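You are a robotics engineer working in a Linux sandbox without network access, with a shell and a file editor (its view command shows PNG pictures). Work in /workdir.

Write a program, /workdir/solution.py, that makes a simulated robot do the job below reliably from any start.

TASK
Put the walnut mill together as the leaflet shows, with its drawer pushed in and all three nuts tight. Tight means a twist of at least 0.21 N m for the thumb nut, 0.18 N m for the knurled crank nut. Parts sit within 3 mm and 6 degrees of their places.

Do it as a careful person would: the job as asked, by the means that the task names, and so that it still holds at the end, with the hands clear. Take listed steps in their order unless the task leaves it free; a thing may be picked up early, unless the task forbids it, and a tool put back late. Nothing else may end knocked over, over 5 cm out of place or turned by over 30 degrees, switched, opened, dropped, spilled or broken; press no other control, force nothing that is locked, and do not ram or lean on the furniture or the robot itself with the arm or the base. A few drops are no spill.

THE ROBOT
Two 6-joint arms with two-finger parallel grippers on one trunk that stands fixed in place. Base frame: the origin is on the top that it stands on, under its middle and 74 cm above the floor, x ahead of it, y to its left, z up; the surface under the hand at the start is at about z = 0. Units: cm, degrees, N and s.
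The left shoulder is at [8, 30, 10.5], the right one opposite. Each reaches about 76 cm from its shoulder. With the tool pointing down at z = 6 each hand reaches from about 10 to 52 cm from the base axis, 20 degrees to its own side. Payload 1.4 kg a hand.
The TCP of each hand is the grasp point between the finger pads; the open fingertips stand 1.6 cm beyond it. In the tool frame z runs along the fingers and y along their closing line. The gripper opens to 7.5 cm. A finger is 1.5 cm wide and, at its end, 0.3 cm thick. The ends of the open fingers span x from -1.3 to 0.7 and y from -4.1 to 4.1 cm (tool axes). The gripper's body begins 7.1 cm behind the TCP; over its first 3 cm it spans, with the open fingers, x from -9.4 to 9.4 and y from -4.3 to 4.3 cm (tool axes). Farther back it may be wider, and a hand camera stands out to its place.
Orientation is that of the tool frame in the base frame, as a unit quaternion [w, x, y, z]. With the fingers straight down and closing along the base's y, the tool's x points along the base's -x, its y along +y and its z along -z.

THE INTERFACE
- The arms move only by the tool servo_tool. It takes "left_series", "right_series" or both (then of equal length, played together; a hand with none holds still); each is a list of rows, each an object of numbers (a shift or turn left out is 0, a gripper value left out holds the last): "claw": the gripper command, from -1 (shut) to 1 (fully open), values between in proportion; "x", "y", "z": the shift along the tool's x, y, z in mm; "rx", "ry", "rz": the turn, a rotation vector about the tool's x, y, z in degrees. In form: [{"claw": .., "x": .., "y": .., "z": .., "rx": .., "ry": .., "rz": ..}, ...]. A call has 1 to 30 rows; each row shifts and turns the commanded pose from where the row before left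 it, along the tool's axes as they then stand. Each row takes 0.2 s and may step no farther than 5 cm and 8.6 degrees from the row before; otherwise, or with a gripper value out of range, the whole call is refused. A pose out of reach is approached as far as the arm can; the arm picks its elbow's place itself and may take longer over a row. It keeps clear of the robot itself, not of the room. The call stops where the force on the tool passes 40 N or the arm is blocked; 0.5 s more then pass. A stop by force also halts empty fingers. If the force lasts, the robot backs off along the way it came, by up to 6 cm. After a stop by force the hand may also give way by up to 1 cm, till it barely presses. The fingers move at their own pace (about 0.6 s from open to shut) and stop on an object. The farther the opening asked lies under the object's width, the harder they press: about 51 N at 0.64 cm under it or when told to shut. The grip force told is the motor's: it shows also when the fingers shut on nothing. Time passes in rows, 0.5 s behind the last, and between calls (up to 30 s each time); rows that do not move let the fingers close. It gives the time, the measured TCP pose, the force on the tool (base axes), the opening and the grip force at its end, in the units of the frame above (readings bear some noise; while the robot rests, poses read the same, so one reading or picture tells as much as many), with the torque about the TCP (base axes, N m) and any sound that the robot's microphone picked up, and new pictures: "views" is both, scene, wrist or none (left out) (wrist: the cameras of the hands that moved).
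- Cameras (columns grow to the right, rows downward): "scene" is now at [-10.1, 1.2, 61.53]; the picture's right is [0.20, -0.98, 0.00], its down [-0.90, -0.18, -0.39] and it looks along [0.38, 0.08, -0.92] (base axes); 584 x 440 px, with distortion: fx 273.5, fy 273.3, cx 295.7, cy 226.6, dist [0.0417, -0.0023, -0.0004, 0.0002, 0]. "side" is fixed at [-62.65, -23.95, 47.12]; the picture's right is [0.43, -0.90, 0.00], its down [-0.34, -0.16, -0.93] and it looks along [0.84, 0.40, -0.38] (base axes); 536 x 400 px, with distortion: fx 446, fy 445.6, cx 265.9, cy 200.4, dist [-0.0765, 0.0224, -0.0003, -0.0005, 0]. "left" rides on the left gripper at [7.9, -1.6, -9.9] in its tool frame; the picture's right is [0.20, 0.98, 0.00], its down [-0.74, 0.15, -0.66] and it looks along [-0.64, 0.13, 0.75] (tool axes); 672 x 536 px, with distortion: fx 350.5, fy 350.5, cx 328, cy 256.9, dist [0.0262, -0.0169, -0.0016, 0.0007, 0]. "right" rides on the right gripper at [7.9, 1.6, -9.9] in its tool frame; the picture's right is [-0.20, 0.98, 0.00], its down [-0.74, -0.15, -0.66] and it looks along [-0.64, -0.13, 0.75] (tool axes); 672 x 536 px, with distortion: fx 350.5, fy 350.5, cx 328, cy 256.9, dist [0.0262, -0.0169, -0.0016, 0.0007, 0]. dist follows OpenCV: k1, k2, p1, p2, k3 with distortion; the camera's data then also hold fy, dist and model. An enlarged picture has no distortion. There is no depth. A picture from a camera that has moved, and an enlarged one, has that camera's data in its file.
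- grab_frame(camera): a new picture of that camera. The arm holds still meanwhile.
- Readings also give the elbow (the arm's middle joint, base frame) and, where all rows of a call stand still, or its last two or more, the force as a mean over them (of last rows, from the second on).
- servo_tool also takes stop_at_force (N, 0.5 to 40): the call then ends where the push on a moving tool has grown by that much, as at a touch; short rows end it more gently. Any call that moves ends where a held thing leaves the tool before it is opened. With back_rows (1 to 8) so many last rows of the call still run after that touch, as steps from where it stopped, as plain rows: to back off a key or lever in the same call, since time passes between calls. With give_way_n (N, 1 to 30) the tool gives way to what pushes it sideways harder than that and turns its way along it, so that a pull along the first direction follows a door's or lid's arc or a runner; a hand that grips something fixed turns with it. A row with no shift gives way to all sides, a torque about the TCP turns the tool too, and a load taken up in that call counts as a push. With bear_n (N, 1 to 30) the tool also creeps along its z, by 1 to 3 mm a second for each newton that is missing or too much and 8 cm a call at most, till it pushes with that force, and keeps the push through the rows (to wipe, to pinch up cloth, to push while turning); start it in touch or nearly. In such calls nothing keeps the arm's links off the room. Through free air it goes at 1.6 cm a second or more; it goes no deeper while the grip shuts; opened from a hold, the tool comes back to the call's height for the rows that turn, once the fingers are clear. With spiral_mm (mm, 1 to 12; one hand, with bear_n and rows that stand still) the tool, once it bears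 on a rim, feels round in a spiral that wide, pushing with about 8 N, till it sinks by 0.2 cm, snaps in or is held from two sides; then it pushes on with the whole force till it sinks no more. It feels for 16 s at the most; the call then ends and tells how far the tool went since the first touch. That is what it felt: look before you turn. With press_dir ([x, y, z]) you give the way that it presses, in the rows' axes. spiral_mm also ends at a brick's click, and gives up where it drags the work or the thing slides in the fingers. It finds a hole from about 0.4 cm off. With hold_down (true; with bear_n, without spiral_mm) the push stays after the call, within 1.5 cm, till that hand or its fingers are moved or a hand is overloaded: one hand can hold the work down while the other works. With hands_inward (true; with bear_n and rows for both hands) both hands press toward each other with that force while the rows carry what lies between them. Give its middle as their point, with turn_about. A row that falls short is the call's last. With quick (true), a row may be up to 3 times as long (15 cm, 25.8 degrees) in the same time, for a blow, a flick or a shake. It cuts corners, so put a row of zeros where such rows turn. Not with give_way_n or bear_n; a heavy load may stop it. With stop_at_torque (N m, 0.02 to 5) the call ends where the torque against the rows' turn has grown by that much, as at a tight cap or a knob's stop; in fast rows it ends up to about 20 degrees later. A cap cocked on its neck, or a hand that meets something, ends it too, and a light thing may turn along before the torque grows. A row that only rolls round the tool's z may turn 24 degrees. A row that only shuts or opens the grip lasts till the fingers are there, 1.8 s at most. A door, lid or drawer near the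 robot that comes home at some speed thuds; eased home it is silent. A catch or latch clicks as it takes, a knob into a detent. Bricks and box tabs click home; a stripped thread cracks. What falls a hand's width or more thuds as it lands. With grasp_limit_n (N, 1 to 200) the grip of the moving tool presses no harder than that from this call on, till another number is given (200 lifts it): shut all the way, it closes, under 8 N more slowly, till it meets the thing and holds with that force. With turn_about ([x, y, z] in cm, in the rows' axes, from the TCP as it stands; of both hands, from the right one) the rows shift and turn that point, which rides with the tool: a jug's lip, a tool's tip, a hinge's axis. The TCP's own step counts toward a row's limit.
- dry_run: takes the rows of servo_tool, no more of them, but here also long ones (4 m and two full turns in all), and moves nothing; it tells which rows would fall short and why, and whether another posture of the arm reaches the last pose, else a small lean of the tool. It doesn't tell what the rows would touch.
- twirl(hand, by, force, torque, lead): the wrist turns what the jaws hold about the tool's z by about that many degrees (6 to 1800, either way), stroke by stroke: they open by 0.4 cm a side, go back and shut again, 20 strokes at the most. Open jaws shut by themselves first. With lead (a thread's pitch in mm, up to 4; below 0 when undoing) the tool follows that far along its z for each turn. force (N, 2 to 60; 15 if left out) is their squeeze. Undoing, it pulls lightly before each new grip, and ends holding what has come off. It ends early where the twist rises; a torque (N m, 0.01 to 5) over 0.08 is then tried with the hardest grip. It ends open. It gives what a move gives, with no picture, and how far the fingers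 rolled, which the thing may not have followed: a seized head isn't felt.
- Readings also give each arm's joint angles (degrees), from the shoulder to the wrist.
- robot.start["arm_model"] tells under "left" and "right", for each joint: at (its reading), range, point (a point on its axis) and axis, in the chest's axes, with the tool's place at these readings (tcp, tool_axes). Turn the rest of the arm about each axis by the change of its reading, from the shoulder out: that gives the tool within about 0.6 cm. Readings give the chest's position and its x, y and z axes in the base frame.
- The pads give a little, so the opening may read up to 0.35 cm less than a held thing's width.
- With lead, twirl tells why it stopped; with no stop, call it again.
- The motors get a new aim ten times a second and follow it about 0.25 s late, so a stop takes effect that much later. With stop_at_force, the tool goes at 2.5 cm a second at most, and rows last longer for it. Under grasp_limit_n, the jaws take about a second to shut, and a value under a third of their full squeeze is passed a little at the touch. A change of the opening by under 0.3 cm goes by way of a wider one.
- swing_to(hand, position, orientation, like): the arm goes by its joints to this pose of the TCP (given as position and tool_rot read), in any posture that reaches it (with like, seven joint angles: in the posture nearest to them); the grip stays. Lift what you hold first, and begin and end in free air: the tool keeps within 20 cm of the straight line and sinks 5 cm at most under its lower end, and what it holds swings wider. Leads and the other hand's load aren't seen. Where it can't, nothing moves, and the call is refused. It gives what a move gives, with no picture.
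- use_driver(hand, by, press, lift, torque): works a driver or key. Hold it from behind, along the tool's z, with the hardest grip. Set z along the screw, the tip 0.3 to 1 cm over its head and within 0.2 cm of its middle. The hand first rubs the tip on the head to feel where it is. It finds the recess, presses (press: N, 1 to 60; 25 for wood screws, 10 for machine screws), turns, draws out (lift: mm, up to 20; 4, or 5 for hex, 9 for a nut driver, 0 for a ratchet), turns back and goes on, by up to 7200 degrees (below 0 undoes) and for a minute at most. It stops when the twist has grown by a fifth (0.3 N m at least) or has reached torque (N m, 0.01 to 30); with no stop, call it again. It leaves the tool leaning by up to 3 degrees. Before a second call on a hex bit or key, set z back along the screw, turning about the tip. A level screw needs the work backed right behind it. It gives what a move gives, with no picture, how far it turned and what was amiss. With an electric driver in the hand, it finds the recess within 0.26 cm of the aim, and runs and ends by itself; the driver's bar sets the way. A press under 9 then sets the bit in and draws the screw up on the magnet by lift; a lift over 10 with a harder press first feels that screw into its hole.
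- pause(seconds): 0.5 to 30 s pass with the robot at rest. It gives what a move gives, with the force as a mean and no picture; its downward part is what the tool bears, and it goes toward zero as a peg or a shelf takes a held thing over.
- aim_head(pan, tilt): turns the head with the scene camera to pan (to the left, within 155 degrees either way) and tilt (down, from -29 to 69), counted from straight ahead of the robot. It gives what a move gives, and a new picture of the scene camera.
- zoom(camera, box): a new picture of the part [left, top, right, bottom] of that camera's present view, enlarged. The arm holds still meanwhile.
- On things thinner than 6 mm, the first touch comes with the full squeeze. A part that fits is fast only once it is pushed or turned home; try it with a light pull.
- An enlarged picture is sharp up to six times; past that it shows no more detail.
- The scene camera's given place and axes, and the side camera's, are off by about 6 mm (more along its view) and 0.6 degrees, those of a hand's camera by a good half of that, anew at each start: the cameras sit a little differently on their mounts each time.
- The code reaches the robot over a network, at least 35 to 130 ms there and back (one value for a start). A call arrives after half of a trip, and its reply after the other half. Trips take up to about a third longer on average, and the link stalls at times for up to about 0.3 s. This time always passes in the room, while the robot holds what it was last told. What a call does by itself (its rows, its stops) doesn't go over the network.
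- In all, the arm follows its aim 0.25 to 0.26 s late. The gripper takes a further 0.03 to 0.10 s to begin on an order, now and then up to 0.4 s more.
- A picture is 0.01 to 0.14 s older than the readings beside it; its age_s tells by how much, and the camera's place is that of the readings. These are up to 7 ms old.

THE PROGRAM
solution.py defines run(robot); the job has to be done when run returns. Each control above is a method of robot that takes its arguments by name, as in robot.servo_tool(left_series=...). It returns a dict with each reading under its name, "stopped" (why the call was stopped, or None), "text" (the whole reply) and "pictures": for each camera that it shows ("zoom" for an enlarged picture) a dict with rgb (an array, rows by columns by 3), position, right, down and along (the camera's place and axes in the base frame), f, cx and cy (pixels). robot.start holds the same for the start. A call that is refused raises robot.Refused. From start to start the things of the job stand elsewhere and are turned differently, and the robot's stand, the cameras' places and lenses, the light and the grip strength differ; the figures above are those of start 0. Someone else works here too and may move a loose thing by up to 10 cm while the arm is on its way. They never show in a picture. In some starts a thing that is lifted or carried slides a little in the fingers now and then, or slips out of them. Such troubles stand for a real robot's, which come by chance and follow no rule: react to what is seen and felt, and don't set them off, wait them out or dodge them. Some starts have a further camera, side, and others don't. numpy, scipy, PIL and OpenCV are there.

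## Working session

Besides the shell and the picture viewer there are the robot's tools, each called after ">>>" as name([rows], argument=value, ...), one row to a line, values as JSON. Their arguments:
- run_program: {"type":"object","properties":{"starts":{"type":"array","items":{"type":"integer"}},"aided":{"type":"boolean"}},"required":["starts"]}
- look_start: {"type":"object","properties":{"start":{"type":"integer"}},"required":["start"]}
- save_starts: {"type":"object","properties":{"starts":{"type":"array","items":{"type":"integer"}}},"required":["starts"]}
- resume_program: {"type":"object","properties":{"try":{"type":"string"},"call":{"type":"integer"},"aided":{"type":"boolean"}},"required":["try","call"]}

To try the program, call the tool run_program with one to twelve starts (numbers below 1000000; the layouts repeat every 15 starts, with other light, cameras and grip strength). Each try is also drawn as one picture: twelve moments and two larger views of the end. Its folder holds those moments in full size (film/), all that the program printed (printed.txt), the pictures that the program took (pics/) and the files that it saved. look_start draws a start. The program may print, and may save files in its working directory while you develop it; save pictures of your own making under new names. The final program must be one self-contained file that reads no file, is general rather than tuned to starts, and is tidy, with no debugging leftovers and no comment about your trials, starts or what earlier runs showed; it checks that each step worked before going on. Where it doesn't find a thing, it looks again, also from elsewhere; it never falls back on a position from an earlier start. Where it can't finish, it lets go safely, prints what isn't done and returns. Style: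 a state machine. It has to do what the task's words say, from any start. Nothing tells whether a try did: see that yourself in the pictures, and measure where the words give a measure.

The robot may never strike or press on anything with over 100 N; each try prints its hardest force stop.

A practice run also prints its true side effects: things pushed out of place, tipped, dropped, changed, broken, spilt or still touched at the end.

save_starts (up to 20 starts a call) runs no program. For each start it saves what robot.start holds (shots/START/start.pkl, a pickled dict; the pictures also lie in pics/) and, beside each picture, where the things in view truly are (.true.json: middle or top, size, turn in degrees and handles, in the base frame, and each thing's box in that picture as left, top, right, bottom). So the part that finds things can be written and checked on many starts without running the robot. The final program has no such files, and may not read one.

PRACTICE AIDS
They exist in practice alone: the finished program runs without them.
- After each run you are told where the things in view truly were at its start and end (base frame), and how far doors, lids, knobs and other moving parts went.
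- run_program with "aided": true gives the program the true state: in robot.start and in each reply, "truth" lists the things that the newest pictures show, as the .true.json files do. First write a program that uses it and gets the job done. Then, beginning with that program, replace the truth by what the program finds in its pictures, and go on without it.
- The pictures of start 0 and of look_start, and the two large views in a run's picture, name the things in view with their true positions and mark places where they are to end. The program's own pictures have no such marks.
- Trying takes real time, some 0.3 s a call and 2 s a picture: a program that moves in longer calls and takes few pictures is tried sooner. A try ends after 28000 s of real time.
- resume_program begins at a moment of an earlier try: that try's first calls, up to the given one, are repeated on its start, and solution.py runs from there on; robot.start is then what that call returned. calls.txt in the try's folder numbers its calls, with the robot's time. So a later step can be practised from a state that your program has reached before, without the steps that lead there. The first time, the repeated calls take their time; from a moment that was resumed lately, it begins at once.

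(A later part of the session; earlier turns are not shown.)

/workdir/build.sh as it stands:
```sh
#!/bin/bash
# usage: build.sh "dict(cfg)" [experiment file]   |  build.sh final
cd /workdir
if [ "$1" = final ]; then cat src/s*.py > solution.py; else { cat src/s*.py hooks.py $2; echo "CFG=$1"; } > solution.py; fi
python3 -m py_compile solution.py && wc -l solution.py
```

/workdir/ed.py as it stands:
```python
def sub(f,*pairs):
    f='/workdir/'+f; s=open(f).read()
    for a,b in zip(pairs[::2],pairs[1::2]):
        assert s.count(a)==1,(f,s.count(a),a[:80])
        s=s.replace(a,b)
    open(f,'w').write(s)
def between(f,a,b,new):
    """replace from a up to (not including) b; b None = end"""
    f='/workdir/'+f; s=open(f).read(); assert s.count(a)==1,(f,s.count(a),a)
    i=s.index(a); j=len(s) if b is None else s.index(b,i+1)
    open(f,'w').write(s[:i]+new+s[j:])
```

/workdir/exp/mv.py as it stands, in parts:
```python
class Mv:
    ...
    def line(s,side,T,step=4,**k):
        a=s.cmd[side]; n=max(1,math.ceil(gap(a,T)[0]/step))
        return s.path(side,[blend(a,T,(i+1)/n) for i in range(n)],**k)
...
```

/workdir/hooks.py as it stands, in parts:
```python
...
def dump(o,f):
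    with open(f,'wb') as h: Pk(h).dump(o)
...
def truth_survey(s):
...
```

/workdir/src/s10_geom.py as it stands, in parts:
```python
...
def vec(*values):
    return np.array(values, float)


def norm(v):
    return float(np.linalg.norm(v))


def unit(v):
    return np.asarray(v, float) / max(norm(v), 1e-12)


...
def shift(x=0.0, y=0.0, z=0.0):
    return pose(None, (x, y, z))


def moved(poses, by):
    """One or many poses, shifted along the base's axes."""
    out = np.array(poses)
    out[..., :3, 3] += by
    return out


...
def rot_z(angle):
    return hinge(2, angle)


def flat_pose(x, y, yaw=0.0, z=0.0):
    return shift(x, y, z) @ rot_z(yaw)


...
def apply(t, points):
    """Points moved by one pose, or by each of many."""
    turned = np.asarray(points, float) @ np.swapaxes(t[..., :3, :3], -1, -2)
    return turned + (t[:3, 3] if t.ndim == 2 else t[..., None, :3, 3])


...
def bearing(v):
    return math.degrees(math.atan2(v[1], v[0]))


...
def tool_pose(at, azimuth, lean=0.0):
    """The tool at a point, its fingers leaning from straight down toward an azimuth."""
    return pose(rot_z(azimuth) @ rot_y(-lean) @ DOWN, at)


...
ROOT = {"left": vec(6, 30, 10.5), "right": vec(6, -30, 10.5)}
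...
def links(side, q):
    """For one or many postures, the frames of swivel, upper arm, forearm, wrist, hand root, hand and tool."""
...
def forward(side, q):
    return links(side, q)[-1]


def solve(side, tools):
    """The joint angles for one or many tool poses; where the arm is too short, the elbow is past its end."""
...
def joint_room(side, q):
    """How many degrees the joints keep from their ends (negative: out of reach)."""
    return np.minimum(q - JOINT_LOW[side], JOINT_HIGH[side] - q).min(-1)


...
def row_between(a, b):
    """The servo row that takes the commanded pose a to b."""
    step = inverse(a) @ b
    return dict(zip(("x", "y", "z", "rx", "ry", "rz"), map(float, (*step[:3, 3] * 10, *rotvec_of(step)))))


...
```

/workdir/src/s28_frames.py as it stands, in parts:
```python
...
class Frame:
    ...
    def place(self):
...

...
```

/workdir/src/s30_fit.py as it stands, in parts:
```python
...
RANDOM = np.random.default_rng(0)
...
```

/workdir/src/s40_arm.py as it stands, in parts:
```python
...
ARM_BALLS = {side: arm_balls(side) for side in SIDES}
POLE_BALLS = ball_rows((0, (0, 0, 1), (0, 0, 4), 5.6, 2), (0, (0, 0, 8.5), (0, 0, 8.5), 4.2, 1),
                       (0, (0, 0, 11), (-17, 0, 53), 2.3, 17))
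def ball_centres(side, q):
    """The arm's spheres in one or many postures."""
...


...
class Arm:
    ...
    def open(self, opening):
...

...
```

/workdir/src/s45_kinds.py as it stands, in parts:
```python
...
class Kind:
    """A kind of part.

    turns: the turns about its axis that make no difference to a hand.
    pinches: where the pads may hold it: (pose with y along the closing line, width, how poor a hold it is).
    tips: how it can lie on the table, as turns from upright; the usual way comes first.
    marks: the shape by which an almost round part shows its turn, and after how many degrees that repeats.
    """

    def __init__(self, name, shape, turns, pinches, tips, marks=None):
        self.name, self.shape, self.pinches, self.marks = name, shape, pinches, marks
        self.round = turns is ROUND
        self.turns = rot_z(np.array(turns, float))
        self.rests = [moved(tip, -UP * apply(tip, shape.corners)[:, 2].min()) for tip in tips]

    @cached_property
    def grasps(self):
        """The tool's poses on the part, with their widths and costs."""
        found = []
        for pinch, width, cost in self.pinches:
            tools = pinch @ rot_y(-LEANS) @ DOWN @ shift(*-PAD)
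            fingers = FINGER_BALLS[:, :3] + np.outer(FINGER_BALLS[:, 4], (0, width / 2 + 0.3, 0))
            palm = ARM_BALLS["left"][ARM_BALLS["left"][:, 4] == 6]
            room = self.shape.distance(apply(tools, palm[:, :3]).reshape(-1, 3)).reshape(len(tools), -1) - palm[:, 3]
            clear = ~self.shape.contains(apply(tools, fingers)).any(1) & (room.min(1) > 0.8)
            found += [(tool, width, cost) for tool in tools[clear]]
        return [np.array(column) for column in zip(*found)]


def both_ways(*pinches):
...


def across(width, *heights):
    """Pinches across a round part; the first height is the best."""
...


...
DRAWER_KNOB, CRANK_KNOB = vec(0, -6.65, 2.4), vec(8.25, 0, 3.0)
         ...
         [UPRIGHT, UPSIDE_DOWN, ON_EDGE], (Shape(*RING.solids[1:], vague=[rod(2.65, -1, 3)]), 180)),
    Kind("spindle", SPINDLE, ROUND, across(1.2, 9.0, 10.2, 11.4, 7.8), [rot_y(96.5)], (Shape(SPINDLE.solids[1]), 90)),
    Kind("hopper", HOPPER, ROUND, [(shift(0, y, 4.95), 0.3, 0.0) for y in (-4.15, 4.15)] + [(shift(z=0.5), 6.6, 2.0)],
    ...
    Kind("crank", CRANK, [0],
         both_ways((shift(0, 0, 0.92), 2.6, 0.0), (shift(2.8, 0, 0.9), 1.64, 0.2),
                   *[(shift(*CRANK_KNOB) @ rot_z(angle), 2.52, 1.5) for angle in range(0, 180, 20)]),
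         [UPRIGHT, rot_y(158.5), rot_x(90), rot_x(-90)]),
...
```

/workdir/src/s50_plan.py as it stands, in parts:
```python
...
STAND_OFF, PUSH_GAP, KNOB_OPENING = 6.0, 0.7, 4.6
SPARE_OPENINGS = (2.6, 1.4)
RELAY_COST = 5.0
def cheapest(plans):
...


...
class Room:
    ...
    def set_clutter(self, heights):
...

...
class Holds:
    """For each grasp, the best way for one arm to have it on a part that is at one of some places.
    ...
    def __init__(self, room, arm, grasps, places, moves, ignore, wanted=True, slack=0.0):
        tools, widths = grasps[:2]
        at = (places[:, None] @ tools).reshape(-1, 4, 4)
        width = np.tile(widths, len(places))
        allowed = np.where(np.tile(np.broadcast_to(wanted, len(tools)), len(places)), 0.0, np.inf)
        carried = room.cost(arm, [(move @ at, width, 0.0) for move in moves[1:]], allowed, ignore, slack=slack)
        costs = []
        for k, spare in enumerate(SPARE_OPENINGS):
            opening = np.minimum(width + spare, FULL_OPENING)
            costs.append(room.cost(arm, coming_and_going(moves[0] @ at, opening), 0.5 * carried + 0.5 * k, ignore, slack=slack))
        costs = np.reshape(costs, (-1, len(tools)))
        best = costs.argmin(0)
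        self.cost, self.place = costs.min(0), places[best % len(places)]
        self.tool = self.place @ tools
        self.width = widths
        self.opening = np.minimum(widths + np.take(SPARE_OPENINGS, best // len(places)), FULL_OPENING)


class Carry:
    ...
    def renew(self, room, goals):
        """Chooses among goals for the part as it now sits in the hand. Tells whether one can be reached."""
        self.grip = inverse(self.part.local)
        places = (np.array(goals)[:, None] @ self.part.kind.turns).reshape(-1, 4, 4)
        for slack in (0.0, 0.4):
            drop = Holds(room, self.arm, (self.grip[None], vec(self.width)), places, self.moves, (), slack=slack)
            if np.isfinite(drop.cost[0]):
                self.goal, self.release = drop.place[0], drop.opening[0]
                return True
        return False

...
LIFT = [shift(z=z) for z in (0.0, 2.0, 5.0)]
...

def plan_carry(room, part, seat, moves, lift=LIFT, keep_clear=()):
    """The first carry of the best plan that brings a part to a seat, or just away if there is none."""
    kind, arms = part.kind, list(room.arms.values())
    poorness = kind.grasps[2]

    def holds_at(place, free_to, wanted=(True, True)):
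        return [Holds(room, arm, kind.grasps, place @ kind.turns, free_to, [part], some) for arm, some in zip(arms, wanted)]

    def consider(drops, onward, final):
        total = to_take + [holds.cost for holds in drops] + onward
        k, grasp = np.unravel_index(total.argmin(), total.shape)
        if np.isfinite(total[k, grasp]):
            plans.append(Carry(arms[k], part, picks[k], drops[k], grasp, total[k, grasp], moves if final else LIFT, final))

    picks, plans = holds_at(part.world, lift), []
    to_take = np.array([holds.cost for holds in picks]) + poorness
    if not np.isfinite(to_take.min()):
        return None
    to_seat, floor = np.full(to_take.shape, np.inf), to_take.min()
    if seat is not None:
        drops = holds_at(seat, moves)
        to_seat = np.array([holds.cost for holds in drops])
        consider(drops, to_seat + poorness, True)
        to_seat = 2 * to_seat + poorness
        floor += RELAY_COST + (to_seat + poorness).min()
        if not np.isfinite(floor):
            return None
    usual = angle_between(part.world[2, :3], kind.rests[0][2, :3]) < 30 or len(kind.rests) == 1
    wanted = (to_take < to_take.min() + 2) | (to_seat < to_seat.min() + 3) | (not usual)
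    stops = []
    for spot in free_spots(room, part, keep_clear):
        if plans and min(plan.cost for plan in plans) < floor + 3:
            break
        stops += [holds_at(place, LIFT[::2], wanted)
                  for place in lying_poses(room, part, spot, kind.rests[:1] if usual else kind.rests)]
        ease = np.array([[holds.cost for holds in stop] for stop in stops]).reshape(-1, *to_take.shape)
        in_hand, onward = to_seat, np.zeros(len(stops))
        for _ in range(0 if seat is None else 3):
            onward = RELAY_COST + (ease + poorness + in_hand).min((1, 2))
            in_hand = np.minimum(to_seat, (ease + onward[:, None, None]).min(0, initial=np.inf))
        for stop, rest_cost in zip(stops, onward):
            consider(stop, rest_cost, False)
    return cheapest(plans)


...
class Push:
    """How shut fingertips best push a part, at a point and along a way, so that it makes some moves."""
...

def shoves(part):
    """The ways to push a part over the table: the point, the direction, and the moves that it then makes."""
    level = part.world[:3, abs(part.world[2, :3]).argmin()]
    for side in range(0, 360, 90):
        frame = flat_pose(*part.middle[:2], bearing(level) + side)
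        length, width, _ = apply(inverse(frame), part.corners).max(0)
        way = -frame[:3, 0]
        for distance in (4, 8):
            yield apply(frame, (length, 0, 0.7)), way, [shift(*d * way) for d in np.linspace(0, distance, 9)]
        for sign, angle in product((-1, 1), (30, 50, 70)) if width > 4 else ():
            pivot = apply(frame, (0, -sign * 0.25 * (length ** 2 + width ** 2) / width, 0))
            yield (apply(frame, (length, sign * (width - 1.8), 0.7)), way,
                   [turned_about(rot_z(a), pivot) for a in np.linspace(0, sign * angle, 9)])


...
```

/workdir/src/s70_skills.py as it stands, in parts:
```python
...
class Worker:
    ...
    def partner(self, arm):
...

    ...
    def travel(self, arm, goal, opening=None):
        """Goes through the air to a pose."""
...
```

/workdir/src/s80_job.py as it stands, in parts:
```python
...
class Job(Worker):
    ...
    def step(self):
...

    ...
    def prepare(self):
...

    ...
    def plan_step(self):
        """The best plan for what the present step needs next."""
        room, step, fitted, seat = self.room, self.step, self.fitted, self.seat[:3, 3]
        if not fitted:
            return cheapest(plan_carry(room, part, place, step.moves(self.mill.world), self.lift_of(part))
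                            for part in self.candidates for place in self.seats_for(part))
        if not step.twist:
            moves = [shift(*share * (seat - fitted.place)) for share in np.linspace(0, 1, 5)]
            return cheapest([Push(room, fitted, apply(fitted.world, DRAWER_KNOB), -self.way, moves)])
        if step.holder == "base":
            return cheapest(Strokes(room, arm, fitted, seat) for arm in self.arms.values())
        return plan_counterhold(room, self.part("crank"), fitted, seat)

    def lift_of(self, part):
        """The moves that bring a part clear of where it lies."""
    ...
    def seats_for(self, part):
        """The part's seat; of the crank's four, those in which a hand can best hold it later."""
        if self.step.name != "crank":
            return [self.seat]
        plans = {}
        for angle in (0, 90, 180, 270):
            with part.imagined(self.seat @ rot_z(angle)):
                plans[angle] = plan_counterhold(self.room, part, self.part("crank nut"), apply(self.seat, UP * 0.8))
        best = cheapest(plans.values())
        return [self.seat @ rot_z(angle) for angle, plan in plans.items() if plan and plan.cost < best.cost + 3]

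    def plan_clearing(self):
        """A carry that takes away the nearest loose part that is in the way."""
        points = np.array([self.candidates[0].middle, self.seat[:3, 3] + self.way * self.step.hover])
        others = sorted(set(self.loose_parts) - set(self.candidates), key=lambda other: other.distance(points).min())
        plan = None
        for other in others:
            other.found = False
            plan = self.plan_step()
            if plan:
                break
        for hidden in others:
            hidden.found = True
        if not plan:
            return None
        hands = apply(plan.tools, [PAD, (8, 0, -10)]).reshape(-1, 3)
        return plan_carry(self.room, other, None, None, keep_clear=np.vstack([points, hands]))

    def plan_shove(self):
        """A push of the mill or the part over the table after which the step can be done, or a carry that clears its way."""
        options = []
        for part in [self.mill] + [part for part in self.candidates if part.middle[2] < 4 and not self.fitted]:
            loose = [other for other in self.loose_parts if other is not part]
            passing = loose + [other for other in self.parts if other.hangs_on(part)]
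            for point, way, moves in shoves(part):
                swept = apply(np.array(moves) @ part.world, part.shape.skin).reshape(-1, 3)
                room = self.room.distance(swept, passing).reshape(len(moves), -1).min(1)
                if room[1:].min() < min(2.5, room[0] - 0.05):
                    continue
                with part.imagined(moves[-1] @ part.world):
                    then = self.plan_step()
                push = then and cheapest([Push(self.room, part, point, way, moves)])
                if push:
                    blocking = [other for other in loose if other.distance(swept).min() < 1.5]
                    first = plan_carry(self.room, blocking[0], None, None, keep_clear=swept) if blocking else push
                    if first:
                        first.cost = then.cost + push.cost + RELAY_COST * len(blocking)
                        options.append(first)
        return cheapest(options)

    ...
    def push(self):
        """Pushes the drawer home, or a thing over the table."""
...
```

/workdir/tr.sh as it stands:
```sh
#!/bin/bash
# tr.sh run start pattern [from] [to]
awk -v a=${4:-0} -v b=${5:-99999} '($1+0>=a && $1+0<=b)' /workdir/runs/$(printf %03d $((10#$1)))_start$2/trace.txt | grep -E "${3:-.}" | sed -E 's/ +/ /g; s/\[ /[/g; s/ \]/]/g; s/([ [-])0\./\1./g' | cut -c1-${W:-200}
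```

```bash
cd /workdir; cat > /tmp/e.py <<'E'
from ed import *
sub('src/s50_plan.py','''def plan_carry(room, part, seat, moves, lift=LIFT, keep_clear=()):
    """The first carry of the best plan that brings a part to a seat, or just away if there is none."""''','''def plan_carry(room, part, seats=(), moves=LIFT, lift=LIFT, keep_clear=()):
    """The first carry of the best plan that brings a part to one of some seats, or just away if there are none."""''',
'''    to_seat, floor = np.full(to_take.shape, np.inf), to_take.min()
    if seat is not None:
        drops = holds_at(seat, moves)
''','''    to_seat, floor, seats = np.full(to_take.shape, np.inf), to_take.min(), list(seats)
    if seats:
        drops = holds_at(seats, moves)
''','range(0 if seat is None else 3)','range(3 if seats else 0)',
'''    def holds_at(place, free_to, wanted=(True, True)):
        return [Holds(room, arm, kind.grasps, place @ kind.turns, free_to, [part], some) for arm, some in zip(arms, wanted)]''','''    def holds_at(places, free_to, wanted=(True, True)):
        return [Holds(room, arm, kind.grasps, kind.alike(places), free_to, [part], some) for arm, some in zip(arms, wanted)]''',
'holds_at(part.world, lift)','holds_at([part.world], lift)','holds_at(place, LIFT[::2], wanted)','holds_at([place], LIFT[::2], wanted)',
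'''        places = (np.array(goals)[:, None] @ self.part.kind.turns).reshape(-1, 4, 4)
''','''        places = self.part.kind.alike(goals)
''','SPARE_OPENINGS = (2.6, 1.4)','SPARE_OPENINGS = (2.6, 1.5, 0.9)','0.5 * carried + 0.5 * k,','0.5 * carried + 0.5 * k ** 2,')
sub('src/s45_kinds.py','''    @cached_property
    def grasps''','''    def alike(self, places):
        return (np.array(places)[:, None] @ self.turns).reshape(-1, 4, 4)

    @cached_property
    def grasps''',
'''both_ways((shift(0, 0, 0.92), 2.6, 0.0), (shift(2.8, 0, 0.9), 1.64, 0.2),
                   *[(shift(*CRANK_KNOB) @ rot_z(angle), 2.52, 1.5) for angle in range(0, 180, 20)]),''','''both_ways(*[(flat_pose(0, 0, angle, 0.92), 2.6, abs(angle) / 60) for angle in (-24, -12, 0, 12, 24)],
                   *[(shift(x, 0, 0.9), 1.64, 0.1 * x) for x in (2.8, 4.8)],
                   *[(shift(*CRANK_KNOB) @ rot_z(angle), 2.52, 1.5) for angle in range(0, 180, 12)]),''',
'across(1.2, 9.0, 10.2, 11.4, 7.8)','across(1.2, 9.0, 10.2, 11.4, 7.8, 12.1, 6.8)')
sub('src/s80_job.py','''            return cheapest(plan_carry(room, part, place, step.moves(self.mill.world), self.lift_of(part))
                            for part in self.candidates for place in self.seats_for(part))
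        if not step.twist:
            moves = [shift(*share * (seat - fitted.place)) for share in np.linspace(0, 1, 5)]
            return cheapest([Push(room, fitted, apply(fitted.world, DRAWER_KNOB), -self.way, moves)])
''','''            return cheapest(plan_carry(room, part, self.seats_for(part), step.moves(self.mill.world), self.lift_of(part))
                            for part in self.candidates)
        if not step.twist:
            moves = [shift(*share * (seat - fitted.place)) for share in np.linspace(0, 1, 7)]
            pushes = (Push(room, fitted, apply(fitted.world, DRAWER_KNOB), -self.way, moves[:count]) for count in (7, 5, 3))
            return next((push for push in pushes if np.isfinite(push.cost)), None)
''',
'''            return [self.seat]
        plans = {}''','''            yield self.seat
            return
        plans = {}''','''        return [self.seat @ rot_z(angle) for angle, plan in plans.items() if plan and plan.cost < best.cost + 3]''','''        yield from (self.seat @ rot_z(angle) for angle, plan in plans.items() if plan and plan.cost < best.cost + 2.5)''',
'other, None, None, keep_clear','other, keep_clear','blocking[0], None, None, keep_clear','blocking[0], keep_clear',
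'min(2.5, room[0] - 0.05)','min(2.5, 0.6 * room[0])',
'''                    then = self.plan_step()
''','''                    then, awkward = self.plan_step(), awkwardness(self.mill.place)
''','then.cost + push.cost +','then.cost + push.cost + awkward +')
sub('src/s50_plan.py','''def shoves(part):''','''def awkwardness(place):
    """How poorly the arms can work together over a place."""
    near, far = sorted(norm((place - root)[:2]) for root in ROOT.values())
    return max(27 - near, near - 46, 0) + 0.5 * max(far - 56, 0)


def shoves(part):''')
E
PYTHONPATH=. python3 /tmp/e.py; export OMP_NUM_THREADS=1 OPENBLAS_NUM_THREADS=1; (timeout 400 python3 keep/feas.py 13 2 > /tmp/a 2>&1 & timeout 400 python3 keep/feas.py 12 14 > /tmp/b 2>&1; wait; cat /tmp/a /tmp/b)
```

```text
13 32s drawer:R3@10/r1 burr ri:R8@20 spindle:L4@80 hopper:R2@55 bridge:R5@45 bushing:R1@40 thumb n:L6@45/l12@36x45 thumb n:L8@35/r5@42x112 crank:R3@40 crank n:L5@45/r8@42x98
2 53s drawer:R7@25/r2 burr ri:L4@15 spindle:R17>L5@65 hopper:R2@50 bridge:R9>L2@30 bushing:R2@35 thumb n:R1@35/r6@30x105 thumb n:R2@35/l5@30x105 crank:R3@40 crank n:L2@40/l8@42x90
12 56s drawer:L7@5/l3 burr ri:L7@40 spindle:L10>L3@65 hopper:L2@50 bridge:R6@35 bushing:L2@35 thumb n:R1@35/r5@36x105 thumb n:L2@40/l6@24x120 crank:L3@40 crank n:L2@40/r8@42x90
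14 97s drawer:L2@5/r1 burr ri:L6@15 spindle:L8>R1@85 hopper:L7>R2@55 bridge:/l15[base 3cm -30]L4@35 bushing:L3@35 thumb n:R2@40/l7@24x90 thumb n:L8>R2@40/r10@48x60 crank:R3@40 crank n:R3@40/l8@36x75
```

```bash
cd /workdir; cat > exp/x3.py <<'E'
def drymap(s,R):
    s.prepare(); truth_survey(s); out=[]
    for p in s.parts: p.found=False
    s.room.set_clutter(0*s.room.heights)
    def sample(arm,cls,n):
        o=s.partner(arm); oc=ball_centres(o.side,o.posture); B=ARM_BALLS[arm.side]
        def dist(q):
            c=ball_centres(arm.side,q); fr=links(arm.side,q); c=np.vstack([c,apply(fr[-1],[(0,3.7,1),(0,-3.7,1)])]); r=np.r_[B[:,3],.5,.5]; L=np.r_[B[:,4],6,6]
            if cls=='pole': return (cdist(c,POLE_BALLS[:,:3])-POLE_BALLS[:,3]-r[:,None]).min()
            if cls=='other': return (cdist(c,oc)-B[:,3]-r[:,None]).min()
            return (cdist(c[L>3],c[L<2])-r[L<2]-r[L>3,None]).min()
        got=0; t0=time.time()
        while got<n and time.time()-t0<70:
            centre={'pole':vec(0,0,12),'other':oc[RANDOM.integers(len(oc))],'own':ROOT[arm.side]}[cls]
            P=centre+RANDOM.normal(size=3)*12; P[2]=max(abs(P[2]),1)
            T=tool_pose(P,bearing(P-ROOT[arm.side])+RANDOM.normal()*45,RANDOM.uniform(0,80))@rot_z(RANDOM.normal()*25)
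            q=solve(arm.side,T)
            if joint_room(arm.side,q)<5 or not (5 if cls=='own' else 7)<dist(q)<11: continue
            way=unit(centre-apply(T,(0,0,-6))+RANDOM.normal(size=3)*3); line=[moved(T,way*d) for d in np.arange(0,14.1,1)]
            Q=solve(arm.side,np.array(line))
            if joint_room(arm.side,Q[:8]).min()<1 or min(map(dist,Q))>2 or line[-1][2,3]<0: continue
            q0=solve(arm.side,arm.told); up=q.copy(); up[1:4]=(-10,80,70)
            poses=[arm.told,*forward(arm.side,np.linspace(q0,up,8)[1:]),*forward(arm.side,np.linspace(up,q,9)[1:]),*line[1:]]
            try: r=R.r.dry_run(**{arm.side+'_series':[row_between(a,b) for a,b in zip(poses,poses[1:])]})
            except R.Refused as e: continue
            out.append((cls,arm.side,solve(o.side,o.hand.reading),np.array(poses),r['text'])); got+=1
    L,Rr=s.arms.values()
    for a in (L,Rr):
        for cls in ('pole','own','other'): sample(a,cls,50)
    s.travel(Rr,tool_pose((32,-2,30),50,55)); sample(L,'other',120); sample(L,'other',120)
    pickle.dump(out,open('dry.pkl','wb'))
E
./build.sh "dict(truth=1,until='s.setbacks>=3 or time.time()-t0>1900',skip=(0,6,7),by={71:dict(exp='drymap'),25:dict(skip=(6,7)),29:dict(skip=(0,7))})" exp/x3.py
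```

```text
2372 solution.py
```

>>> run_program(starts=[71,21,25,29,22], aided=true)

```text
start 71: the program ran to its end; ended at 81 s after 554 calls; force stops 0; side effects: none; picture: runs/018_start71/film.png
truly, at the start (base frame, cm): walnut mill base middle [18.8, -11.2, 9.4], turned -86.0 degrees; nut drawer middle [17.6, 11.4, 2.3], turned 85.0 degrees; burr ring middle [43.6, 6.5, 1.0], turned 74.0 degrees; burr spindle middle [19.9, -28.7, 1.2], turned 51.0 degrees; mill hopper middle [34.1, 20.0, 2.7], turned -101.0 degrees; bridge bar middle [44.3, -38.4, 0.5], turned 96.0 degrees; brass bushing middle [32.4, 37.6, 1.1], turned -22.0 degrees; mill crank middle [30.2, -33.0, 2.2], turned -80.0 degrees; thumb nut middle [40.5, -3.3, 0.7], turned -21.0 degrees; thumb nut middle [42.6, -14.0, 0.7], turned -55.0 degrees; knurled crank nut middle [36.6, -15.9, 0.7], turned 4.0 degrees; spindle block middle [40.5, -23.0, 1.5], turned -90.0 degrees; cinnamon tin middle [57.0, 40.0, 6.4], turned -79.0 degrees; bag of walnuts middle [57.0, -53.0, 9.5], turned -102.0 degrees; leaflet middle [61.8, -5.3, 13.3], turned -87.0 degrees
truly, at the end (base frame, cm): walnut mill base middle [18.8, -11.2, 9.4], turned -86.0 degrees; nut drawer middle [17.6, 11.4, 2.3], turned 85.0 degrees; burr ring middle [43.6, 6.5, 1.0], turned 74.0 degrees; burr spindle middle [19.9, -28.7, 1.2], turned 51.0 degrees; mill hopper middle [34.1, 20.0, 2.7], turned -101.0 degrees; bridge bar middle [44.3, -38.4, 0.5], turned 96.0 degrees; brass bushing middle [32.4, 37.6, 1.1], turned -22.0 degrees; mill crank middle [30.2, -33.0, 2.2], turned -80.0 degrees; thumb nut middle [40.5, -3.3, 0.7], turned -21.0 degrees; thumb nut middle [42.6, -14.0, 0.7], turned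 -55.0 degrees; knurled crank nut middle [36.6, -15.9, 0.7], turned 4.0 degrees; spindle block middle [40.5, -23.0, 1.5], turned -90.0 degrees; leaflet middle [61.8, -5.3, 13.3], turned -87.0 degrees; cinnamon tin middle [57.0, 40.0, 6.4], turned -79.0 degrees

start 21: the program ran to its end; ended at 831 s after 443 calls; force stops 5, the hardest at 42 N; side effects: none; picture: runs/018_start21/film.png
truly, at the start (base frame, cm): walnut mill base middle [31.3, 20.0, 9.4], turned -98.0 degrees; nut drawer middle [41.4, 41.1, 2.3], turned -65.0 degrees; burr ring middle [67.6, 32.4, 1.0], turned 18.0 degrees; burr spindle middle [30.0, -12.0, 1.2], turned 74.0 degrees; mill hopper middle [72.9, 18.8, 2.7], turned -107.0 degrees; bridge bar middle [22.3, -11.8, 0.5], turned 124.0 degrees; brass bushing middle [49.8, 52.5, 1.1], turned 42.0 degrees; mill crank middle [32.0, -28.8, 2.2], turned 46.0 degrees; thumb nut middle [45.8, 9.4, 0.7], turned 124.0 degrees; thumb nut middle [15.9, 8.6, 0.7], turned 63.0 degrees; knurled crank nut middle [34.3, -0.4, 0.7], turned 93.0 degrees; bag of walnuts middle [20.5, -38.9, 9.5], turned -147.0 degrees; spindle block middle [30.1, -6.0, 1.5], turned -135.0 degrees; leaflet middle [57.4, -9.5, 13.3], turned -135.0 degrees; tea tin middle [2.5, -59.8, 5.8], turned -124.0 degrees
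truly, at the end (base frame, cm): walnut mill base middle [32.5, 18.3, 9.4], turned -94.0 degrees; nut drawer middle [41.4, 41.1, 2.3], turned -65.0 degrees; burr ring middle [35.0, 18.2, 10.8], turned 87.0 degrees; burr spindle middle [35.2, 18.6, 14.0], turned 116.0 degrees; mill hopper middle [34.9, 18.2, 13.3], turned -110.0 degrees; bridge bar middle [22.3, -11.8, 0.5], turned 124.0 degrees; brass bushing middle [49.8, 52.5, 1.1], turned 42.0 degrees; mill crank middle [32.0, -28.8, 2.2], turned 46.0 degrees; thumb nut middle [45.8, 9.4, 0.7], turned 124.0 degrees; thumb nut middle [15.9, 8.6, 0.7], turned 63.0 degrees; knurled crank nut middle [34.3, -0.4, 0.7], turned 93.0 degrees; bag of walnuts middle [20.5, -38.9, 9.5], turned -147.0 degrees; tea tin middle [2.5, -59.8, 5.8], turned -124.0 degrees; spindle block middle [30.1, -6.0, 1.5], turned -135.0 degrees
push: the base did not go where it was pushed
survey: the left arm was stopped on its way
until 4 1940

start 25: the program ran to its end; ended at 452 s after 333 calls; force stops 0; side effects: none; picture: runs/018_start25/film.png
truly, at the start (base frame, cm): walnut mill base middle [34.4, 25.3, 9.4], turned 61.0 degrees; nut drawer middle [57.4, 43.8, 2.3], turned -177.0 degrees; burr ring middle [40.2, 41.9, 1.0], turned 55.0 degrees; burr spindle middle [35.5, 3.5, 1.2], turned -121.0 degrees; mill hopper middle [48.7, 11.9, 2.7], turned 115.0 degrees; bridge bar middle [4.4, -14.1, 0.5], turned 37.0 degrees; brass bushing middle [49.8, 29.9, 1.1], turned -111.0 degrees; mill crank middle [16.7, -3.4, 2.2], turned 23.0 degrees; thumb nut middle [18.4, -13.6, 0.7], turned 20.0 degrees; thumb nut middle [40.5, 4.2, 0.7], turned -9.0 degrees; knurled crank nut middle [33.4, -22.4, 0.7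], turned 52.0 degrees; bag of walnuts middle [20.5, -38.9, 9.5], turned -147.0 degrees; spindle block middle [30.1, -6.0, 1.5], turned -135.0 degrees; leaflet middle [59.9, -5.3, 13.3], turned -132.0 degrees; tea tin middle [2.5, -59.8, 5.8], turned -124.0 degrees
truly, at the end (base frame, cm): walnut mill base middle [34.4, 25.3, 9.4], turned 61.0 degrees; nut drawer middle [34.2, 25.5, 3.9], turned 61.0 degrees; burr ring middle [32.2, 26.5, 10.8], turned 61.0 degrees; burr spindle middle [32.2, 26.5, 14.1], turned 52.0 degrees; mill hopper middle [48.6, 9.5, 3.8], turned 75.0 degrees; bridge bar middle [4.4, -14.1, 0.5], turned 37.0 degrees; brass bushing middle [49.8, 29.9, 1.1], turned -111.0 degrees; mill crank middle [16.7, -3.4, 2.2], turned 23.0 degrees; thumb nut middle [18.4, -13.6, 0.7], turned 20.0 degrees; thumb nut middle [40.6, 4.4, 0.7], turned -12.0 degrees; knurled crank nut middle [33.4, -22.4, 0.7], turned 52.0 degrees; leaflet middle [59.9, -5.3, 13.3], turned -132.0 degrees; spindle block middle [30.1, -6.0, 1.5], turned -135.0 degrees; bag of walnuts middle [20.5, -38.9, 9.5], turned -147.0 degrees; tea tin middle [2.5, -59.8, 5.8], turned -124.0 degrees
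push: the drawer did not go where it was pushed
fetch: the hopper is not where it was
fetch: the hopper is not where it was
fetch: the hopper is not where it was
until 3 623

start 29: the program ran to its end; ended at 1030 s after 464 calls; force stops 0; side effects: none; picture: runs/018_start29/film.png
truly, at the start (base frame, cm): walnut mill base middle [20.6, 17.8, 9.4], turned 6.0 degrees; nut drawer middle [21.1, 39.6, 2.3], turned 124.0 degrees; burr ring middle [20.7, 60.9, 1.0], turned -107.0 degrees; burr spindle middle [41.5, 38.3, 1.2], turned -35.0 degrees; mill hopper middle [43.7, 56.8, 2.7], turned 125.0 degrees; bridge bar middle [36.8, -6.7, 0.5], turned 109.0 degrees; brass bushing middle [30.3, 51.3, 1.1], turned 111.0 degrees; mill crank middle [48.6, -4.5, 2.2], turned -77.0 degrees; thumb nut middle [35.5, 24.1, 0.7], turned 124.0 degrees; thumb nut middle [44.5, 17.5, 0.7], turned -15.0 degrees; knurled crank nut middle [22.5, 1.8, 0.7], turned -118.0 degrees; bag of walnuts middle [57.0, -23.0, 9.5], turned -102.0 degrees; tea tin middle [59.0, -50.5, 5.8], turned -79.0 degrees; chocolate baklava middle [43.2, -58.1, 1.7], turned -60.0 degrees; pistachio baklava middle [29.6, -58.1, 1.7], turned -60.0 degrees; pistachio baklava middle [22.8, -58.1, 1.7], turned -60.0 degrees
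truly, at the end (base frame, cm): walnut mill base middle [20.7, 17.8, 9.4], turned 6.0 degrees; nut drawer middle [21.1, 39.6, 2.3], turned 124.0 degrees; burr ring middle [20.5, 20.3, 10.8], turned -174.0 degrees; burr spindle middle [20.4, 20.3, 14.1], turned -176.0 degrees; mill hopper middle [20.6, 20.3, 13.3], turned -10.0 degrees; bridge bar middle [36.8, -6.7, 0.5], turned 109.0 degrees; brass bushing middle [30.3, 51.3, 1.1], turned 111.0 degrees; mill crank middle [48.6, -4.5, 2.2], turned -77.0 degrees; thumb nut middle [35.5, 24.1, 0.7], turned 124.0 degrees; thumb nut middle [44.5, 17.5, 0.7], turned -15.0 degrees; knurled crank nut middle [22.5, 1.8, 0.7], turned -118.0 degrees; spindle block middle [40.5, 7.0, 1.5], turned -90.0 degrees; leaflet middle [61.4, 24.0, 13.3], turned -90.0 degrees
until 4 1945

start 22: the program ran to its end; ended at 771 s after 546 calls; force stops 0; side effects: none; picture: runs/018_start22/film.png
truly, at the start (base frame, cm): walnut mill base middle [41.8, 8.0, 9.4], turned 150.0 degrees; nut drawer middle [43.7, 35.6, 2.3], turned -153.0 degrees; burr ring middle [26.3, 25.6, 1.0], turned 71.0 degrees; burr spindle middle [24.8, 14.9, 1.2], turned 127.0 degrees; mill hopper middle [64.3, 29.5, 2.7], turned 124.0 degrees; bridge bar middle [36.6, -27.3, 0.5], turned 169.0 degrees; brass bushing middle [37.0, 25.5, 1.1], turned -28.0 degrees; mill crank middle [13.8, -5.0, 2.2], turned 54.0 degrees; thumb nut middle [16.3, 5.8, 0.7], turned 120.0 degrees; thumb nut middle [6.6, -14.4, 0.7], turned 100.0 degrees; knurled crank nut middle [17.2, 22.9, 0.7], turned -54.0 degrees; bag of walnuts middle [20.5, -38.9, 9.5], turned -147.0 degrees; spindle block middle [30.1, -6.0, 1.5], turned -135.0 degrees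; leaflet middle [60.4, -5.5, 13.3], turned -138.0 degrees; tea tin middle [2.5, -59.8, 5.8], turned -124.0 degrees
truly, at the end (base frame, cm): walnut mill base middle [41.8, 8.0, 9.4], turned 150.0 degrees; nut drawer middle [43.7, 35.6, 2.3], turned -153.0 degrees; burr ring middle [40.6, 5.9, 10.8], turned -30.0 degrees; burr spindle middle [40.6, 5.8, 14.1], turned 69.0 degrees; mill hopper middle [40.6, 5.8, 13.3], turned 19.0 degrees; bridge bar middle [40.7, 5.8, 16.5], turned -30.0 degrees; brass bushing middle [40.7, 5.8, 17.2], turned -70.0 degrees; mill crank middle [13.0, -10.9, 2.2], turned 158.0 degrees; thumb nut middle [16.3, 5.8, 0.7], turned 120.0 degrees; thumb nut middle [6.6, -14.4, 0.7], turned 100.0 degrees; knurled crank nut middle [17.2, 22.9, 0.7], turned -54.0 degrees; spindle block middle [30.1, -6.0, 1.5], turned -135.0 degrees; bag of walnuts middle [20.5, -38.9, 9.5], turned -147.0 degrees; tea tin middle [2.5, -59.8, 5.8], turned -124.0 degrees; leaflet middle [60.4, -5.5, 13.3], turned -138.0 degrees
insert: the bridge does not go on
insert: the right arm was stopped on its way
survey: the right arm was stopped on its way
fetch: the crank is not where it was
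until 8 1136
```

```bash
cd /workdir; for s in 21 29 22 25; do echo == $s; W=150 ./tr.sh 18 $s 'STATE (fetch|push|insert|set_down|recover|screw|unload)|PRINT|!!' | sed -E 's/ w [0-9.]+ pad.*//' | uniq; done
```

```text
== 21
13 STATE fetch burr ring t=18 cpu=3 burr ring left cost 13.0 final False
28 STATE set_down burr ring t=40 cpu=5 
42 STATE fetch burr ring t=69 cpu=10 burr ring left cost 6.4 final True
58 STATE insert burr ring t=91 cpu=13 
135 STATE fetch spindle t=259 cpu=37 spindle left cost 15.0 final False
153 STATE set_down spindle t=298 cpu=40 
166 STATE fetch spindle t=328 cpu=49 spindle right cost 5.1 final True
186 STATE insert spindle t=365 cpu=52 
293 STATE fetch hopper t=590 cpu=63 hopper left cost 3.6 final True
308 STATE insert hopper t=614 cpu=64 
337 STATE push bridge t=817 cpu=202 
346 !! stopped in row 25 (left hand): the force on the tool passed its limit at 40 N (the readings are from after the stop); the commanded pose is now
352 STATE push bridge t=1013 cpu=338 
360 !! stopped in row 26 (left hand): the force on the tool passed its limit at 40 N (the readings are from after the stop); the commanded pose is now
367 STATE push bridge t=1195 cpu=472 
375 !! stopped in row 29 (left hand): the force on the tool passed its limit at 42 N (the readings are from after the stop); the commanded pose is now
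382 STATE push bridge t=1368 cpu=602 
395 !! stopped in row 30 (left hand): the force on the tool passed its limit at 41 N (the readings are from after the stop); the commanded pose is now
402 STATE push bridge t=1542 cpu=727 
414 !! stopped in row 2 (left hand): the force on the tool passed its limit at 40 N (the readings are from after the stop); the commanded pose is now 
421 STATE push bridge t=1716 cpu=848 
439 PRINT push: the base did not go where it was pushed
439 STATE recover bridge t=1799 cpu=851 
442 PRINT survey: the left arm was stopped on its way
442 STATE recover bridge t=1809 cpu=851 
443 STATE push bridge t=1940 cpu=980 
443 PRINT until 4 1940
== 29
13 STATE fetch burr ring t=18 cpu=4 burr ring left cost 6.1 final True
26 STATE insert burr ring t=38 cpu=6 
52 STATE fetch spindle t=110 cpu=23 spindle left cost 7.5 final False
67 STATE set_down spindle t=138 cpu=26 
80 STATE fetch spindle t=164 cpu=31 spindle right cost 1.4 final True
100 STATE insert spindle t=193 cpu=34 
153 STATE fetch hopper t=301 cpu=40 hopper left cost 7.5 final False
168 STATE set_down hopper t=326 cpu=41 
182 STATE fetch hopper t=358 cpu=45 hopper right cost 2.5 final True
195 STATE insert hopper t=382 cpu=47 
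229 STATE push bridge t=508 cpu=107 
247 STATE push bridge t=624 cpu=174 
262 STATE push bridge t=741 cpu=240 
282 STATE push bridge t=857 cpu=302 
301 STATE push bridge t=975 cpu=363 
320 STATE push bridge t=1098 cpu=430 
339 STATE push bridge t=1205 cpu=492 
355 STATE push bridge t=1314 cpu=554 
374 STATE push bridge t=1429 cpu=616 
393 STATE push bridge t=1540 cpu=676 
414 STATE push bridge t=1659 cpu=738 
428 STATE push bridge t=1777 cpu=800 
448 STATE push bridge t=1893 cpu=862 
464 PRINT until 4 1945
== 22
13 STATE fetch burr ring t=17 cpu=4 burr ring left cost 6.2 final True
25 STATE insert burr ring t=38 cpu=7 
92 STATE fetch spindle t=179 cpu=26 spindle left cost 5.5 final True
111 STATE insert spindle t=211 cpu=28 
144 STATE fetch hopper t=279 cpu=35 hopper left cost 2.4 final True
158 STATE insert hopper t=302 cpu=36 
188 STATE fetch bridge t=361 cpu=41 bridge right cost 9.0 final False
206 STATE set_down bridge t=387 cpu=43 
219 STATE fetch bridge t=417 cpu=45 bridge left cost 2.4 final True
236 STATE insert bridge t=446 cpu=48 
349 PRINT insert: the bridge does not go on
349 STATE recover bridge t=731 cpu=60 
349 STATE unload bridge t=731 cpu=60 
356 STATE set_down bridge t=752 cpu=61 
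368 STATE recover bridge t=771 cpu=62 
371 STATE fetch bridge t=778 cpu=63 bridge left cost 8.0 final True
390 STATE insert bridge t=802 cpu=64 
449 STATE fetch bushing t=941 cpu=75 bushing left cost 2.5 final True
464 STATE insert bushing t=968 cpu=77 
505 STATE fetch crank t=1055 cpu=89 crank right cost 2.7 final True
518 STATE insert crank t=1078 cpu=91 
519 !! right hand out of reach, approached as far as the arm can: row 22 (row 22: joint 4 at its end (1 is at the shoulder); short by .7 cm and .0 deg
519 PRINT insert: the right arm was stopped on its way
519 STATE recover crank t=1084 cpu=92 
519 STATE unload crank t=1084 cpu=92 
523 STATE set_down crank t=1089 cpu=93 
536 STATE recover crank t=1109 cpu=95 
539 PRINT survey: the right arm was stopped on its way
539 STATE recover crank t=1116 cpu=95 
541 STATE fetch crank t=1123 cpu=100 crank left cost 5.6 final True
546 PRINT fetch: the crank is not where it was
546 STATE recover crank t=1136 cpu=102 
546 PRINT until 8 1136
== 25
13 STATE fetch drawer t=17 cpu=3 drawer left cost 10.4 final False
25 STATE set_down drawer t=34 cpu=5 
38 STATE fetch drawer t=60 cpu=8 drawer left cost 4.2 final True
54 STATE insert drawer t=78 cpu=9 
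195 STATE push drawer t=353 cpu=30 
212 PRINT push: the drawer did not go where it was pushed
212 STATE recover drawer t=383 cpu=32 
216 STATE fetch burr ring t=392 cpu=33 burr ring left cost 6.7 final True
233 STATE insert burr ring t=415 cpu=36 
268 STATE fetch spindle t=494 cpu=48 spindle left cost 5.0 final True
285 STATE insert spindle t=521 cpu=51 
315 STATE fetch hopper t=579 cpu=57 hopper left cost 3.3 final True
321 PRINT fetch: the hopper is not where it was
321 STATE recover hopper t=594 cpu=58 
323 STATE fetch hopper t=600 cpu=59 hopper left cost 4.2 final True
327 PRINT fetch: the hopper is not where it was
327 STATE recover hopper t=610 cpu=60 
329 STATE fetch hopper t=616 cpu=61 hopper left cost 4.2 final True
333 PRINT fetch: the hopper is not where it was
333 STATE recover hopper t=623 cpu=62 
333 PRINT until 3 623
```

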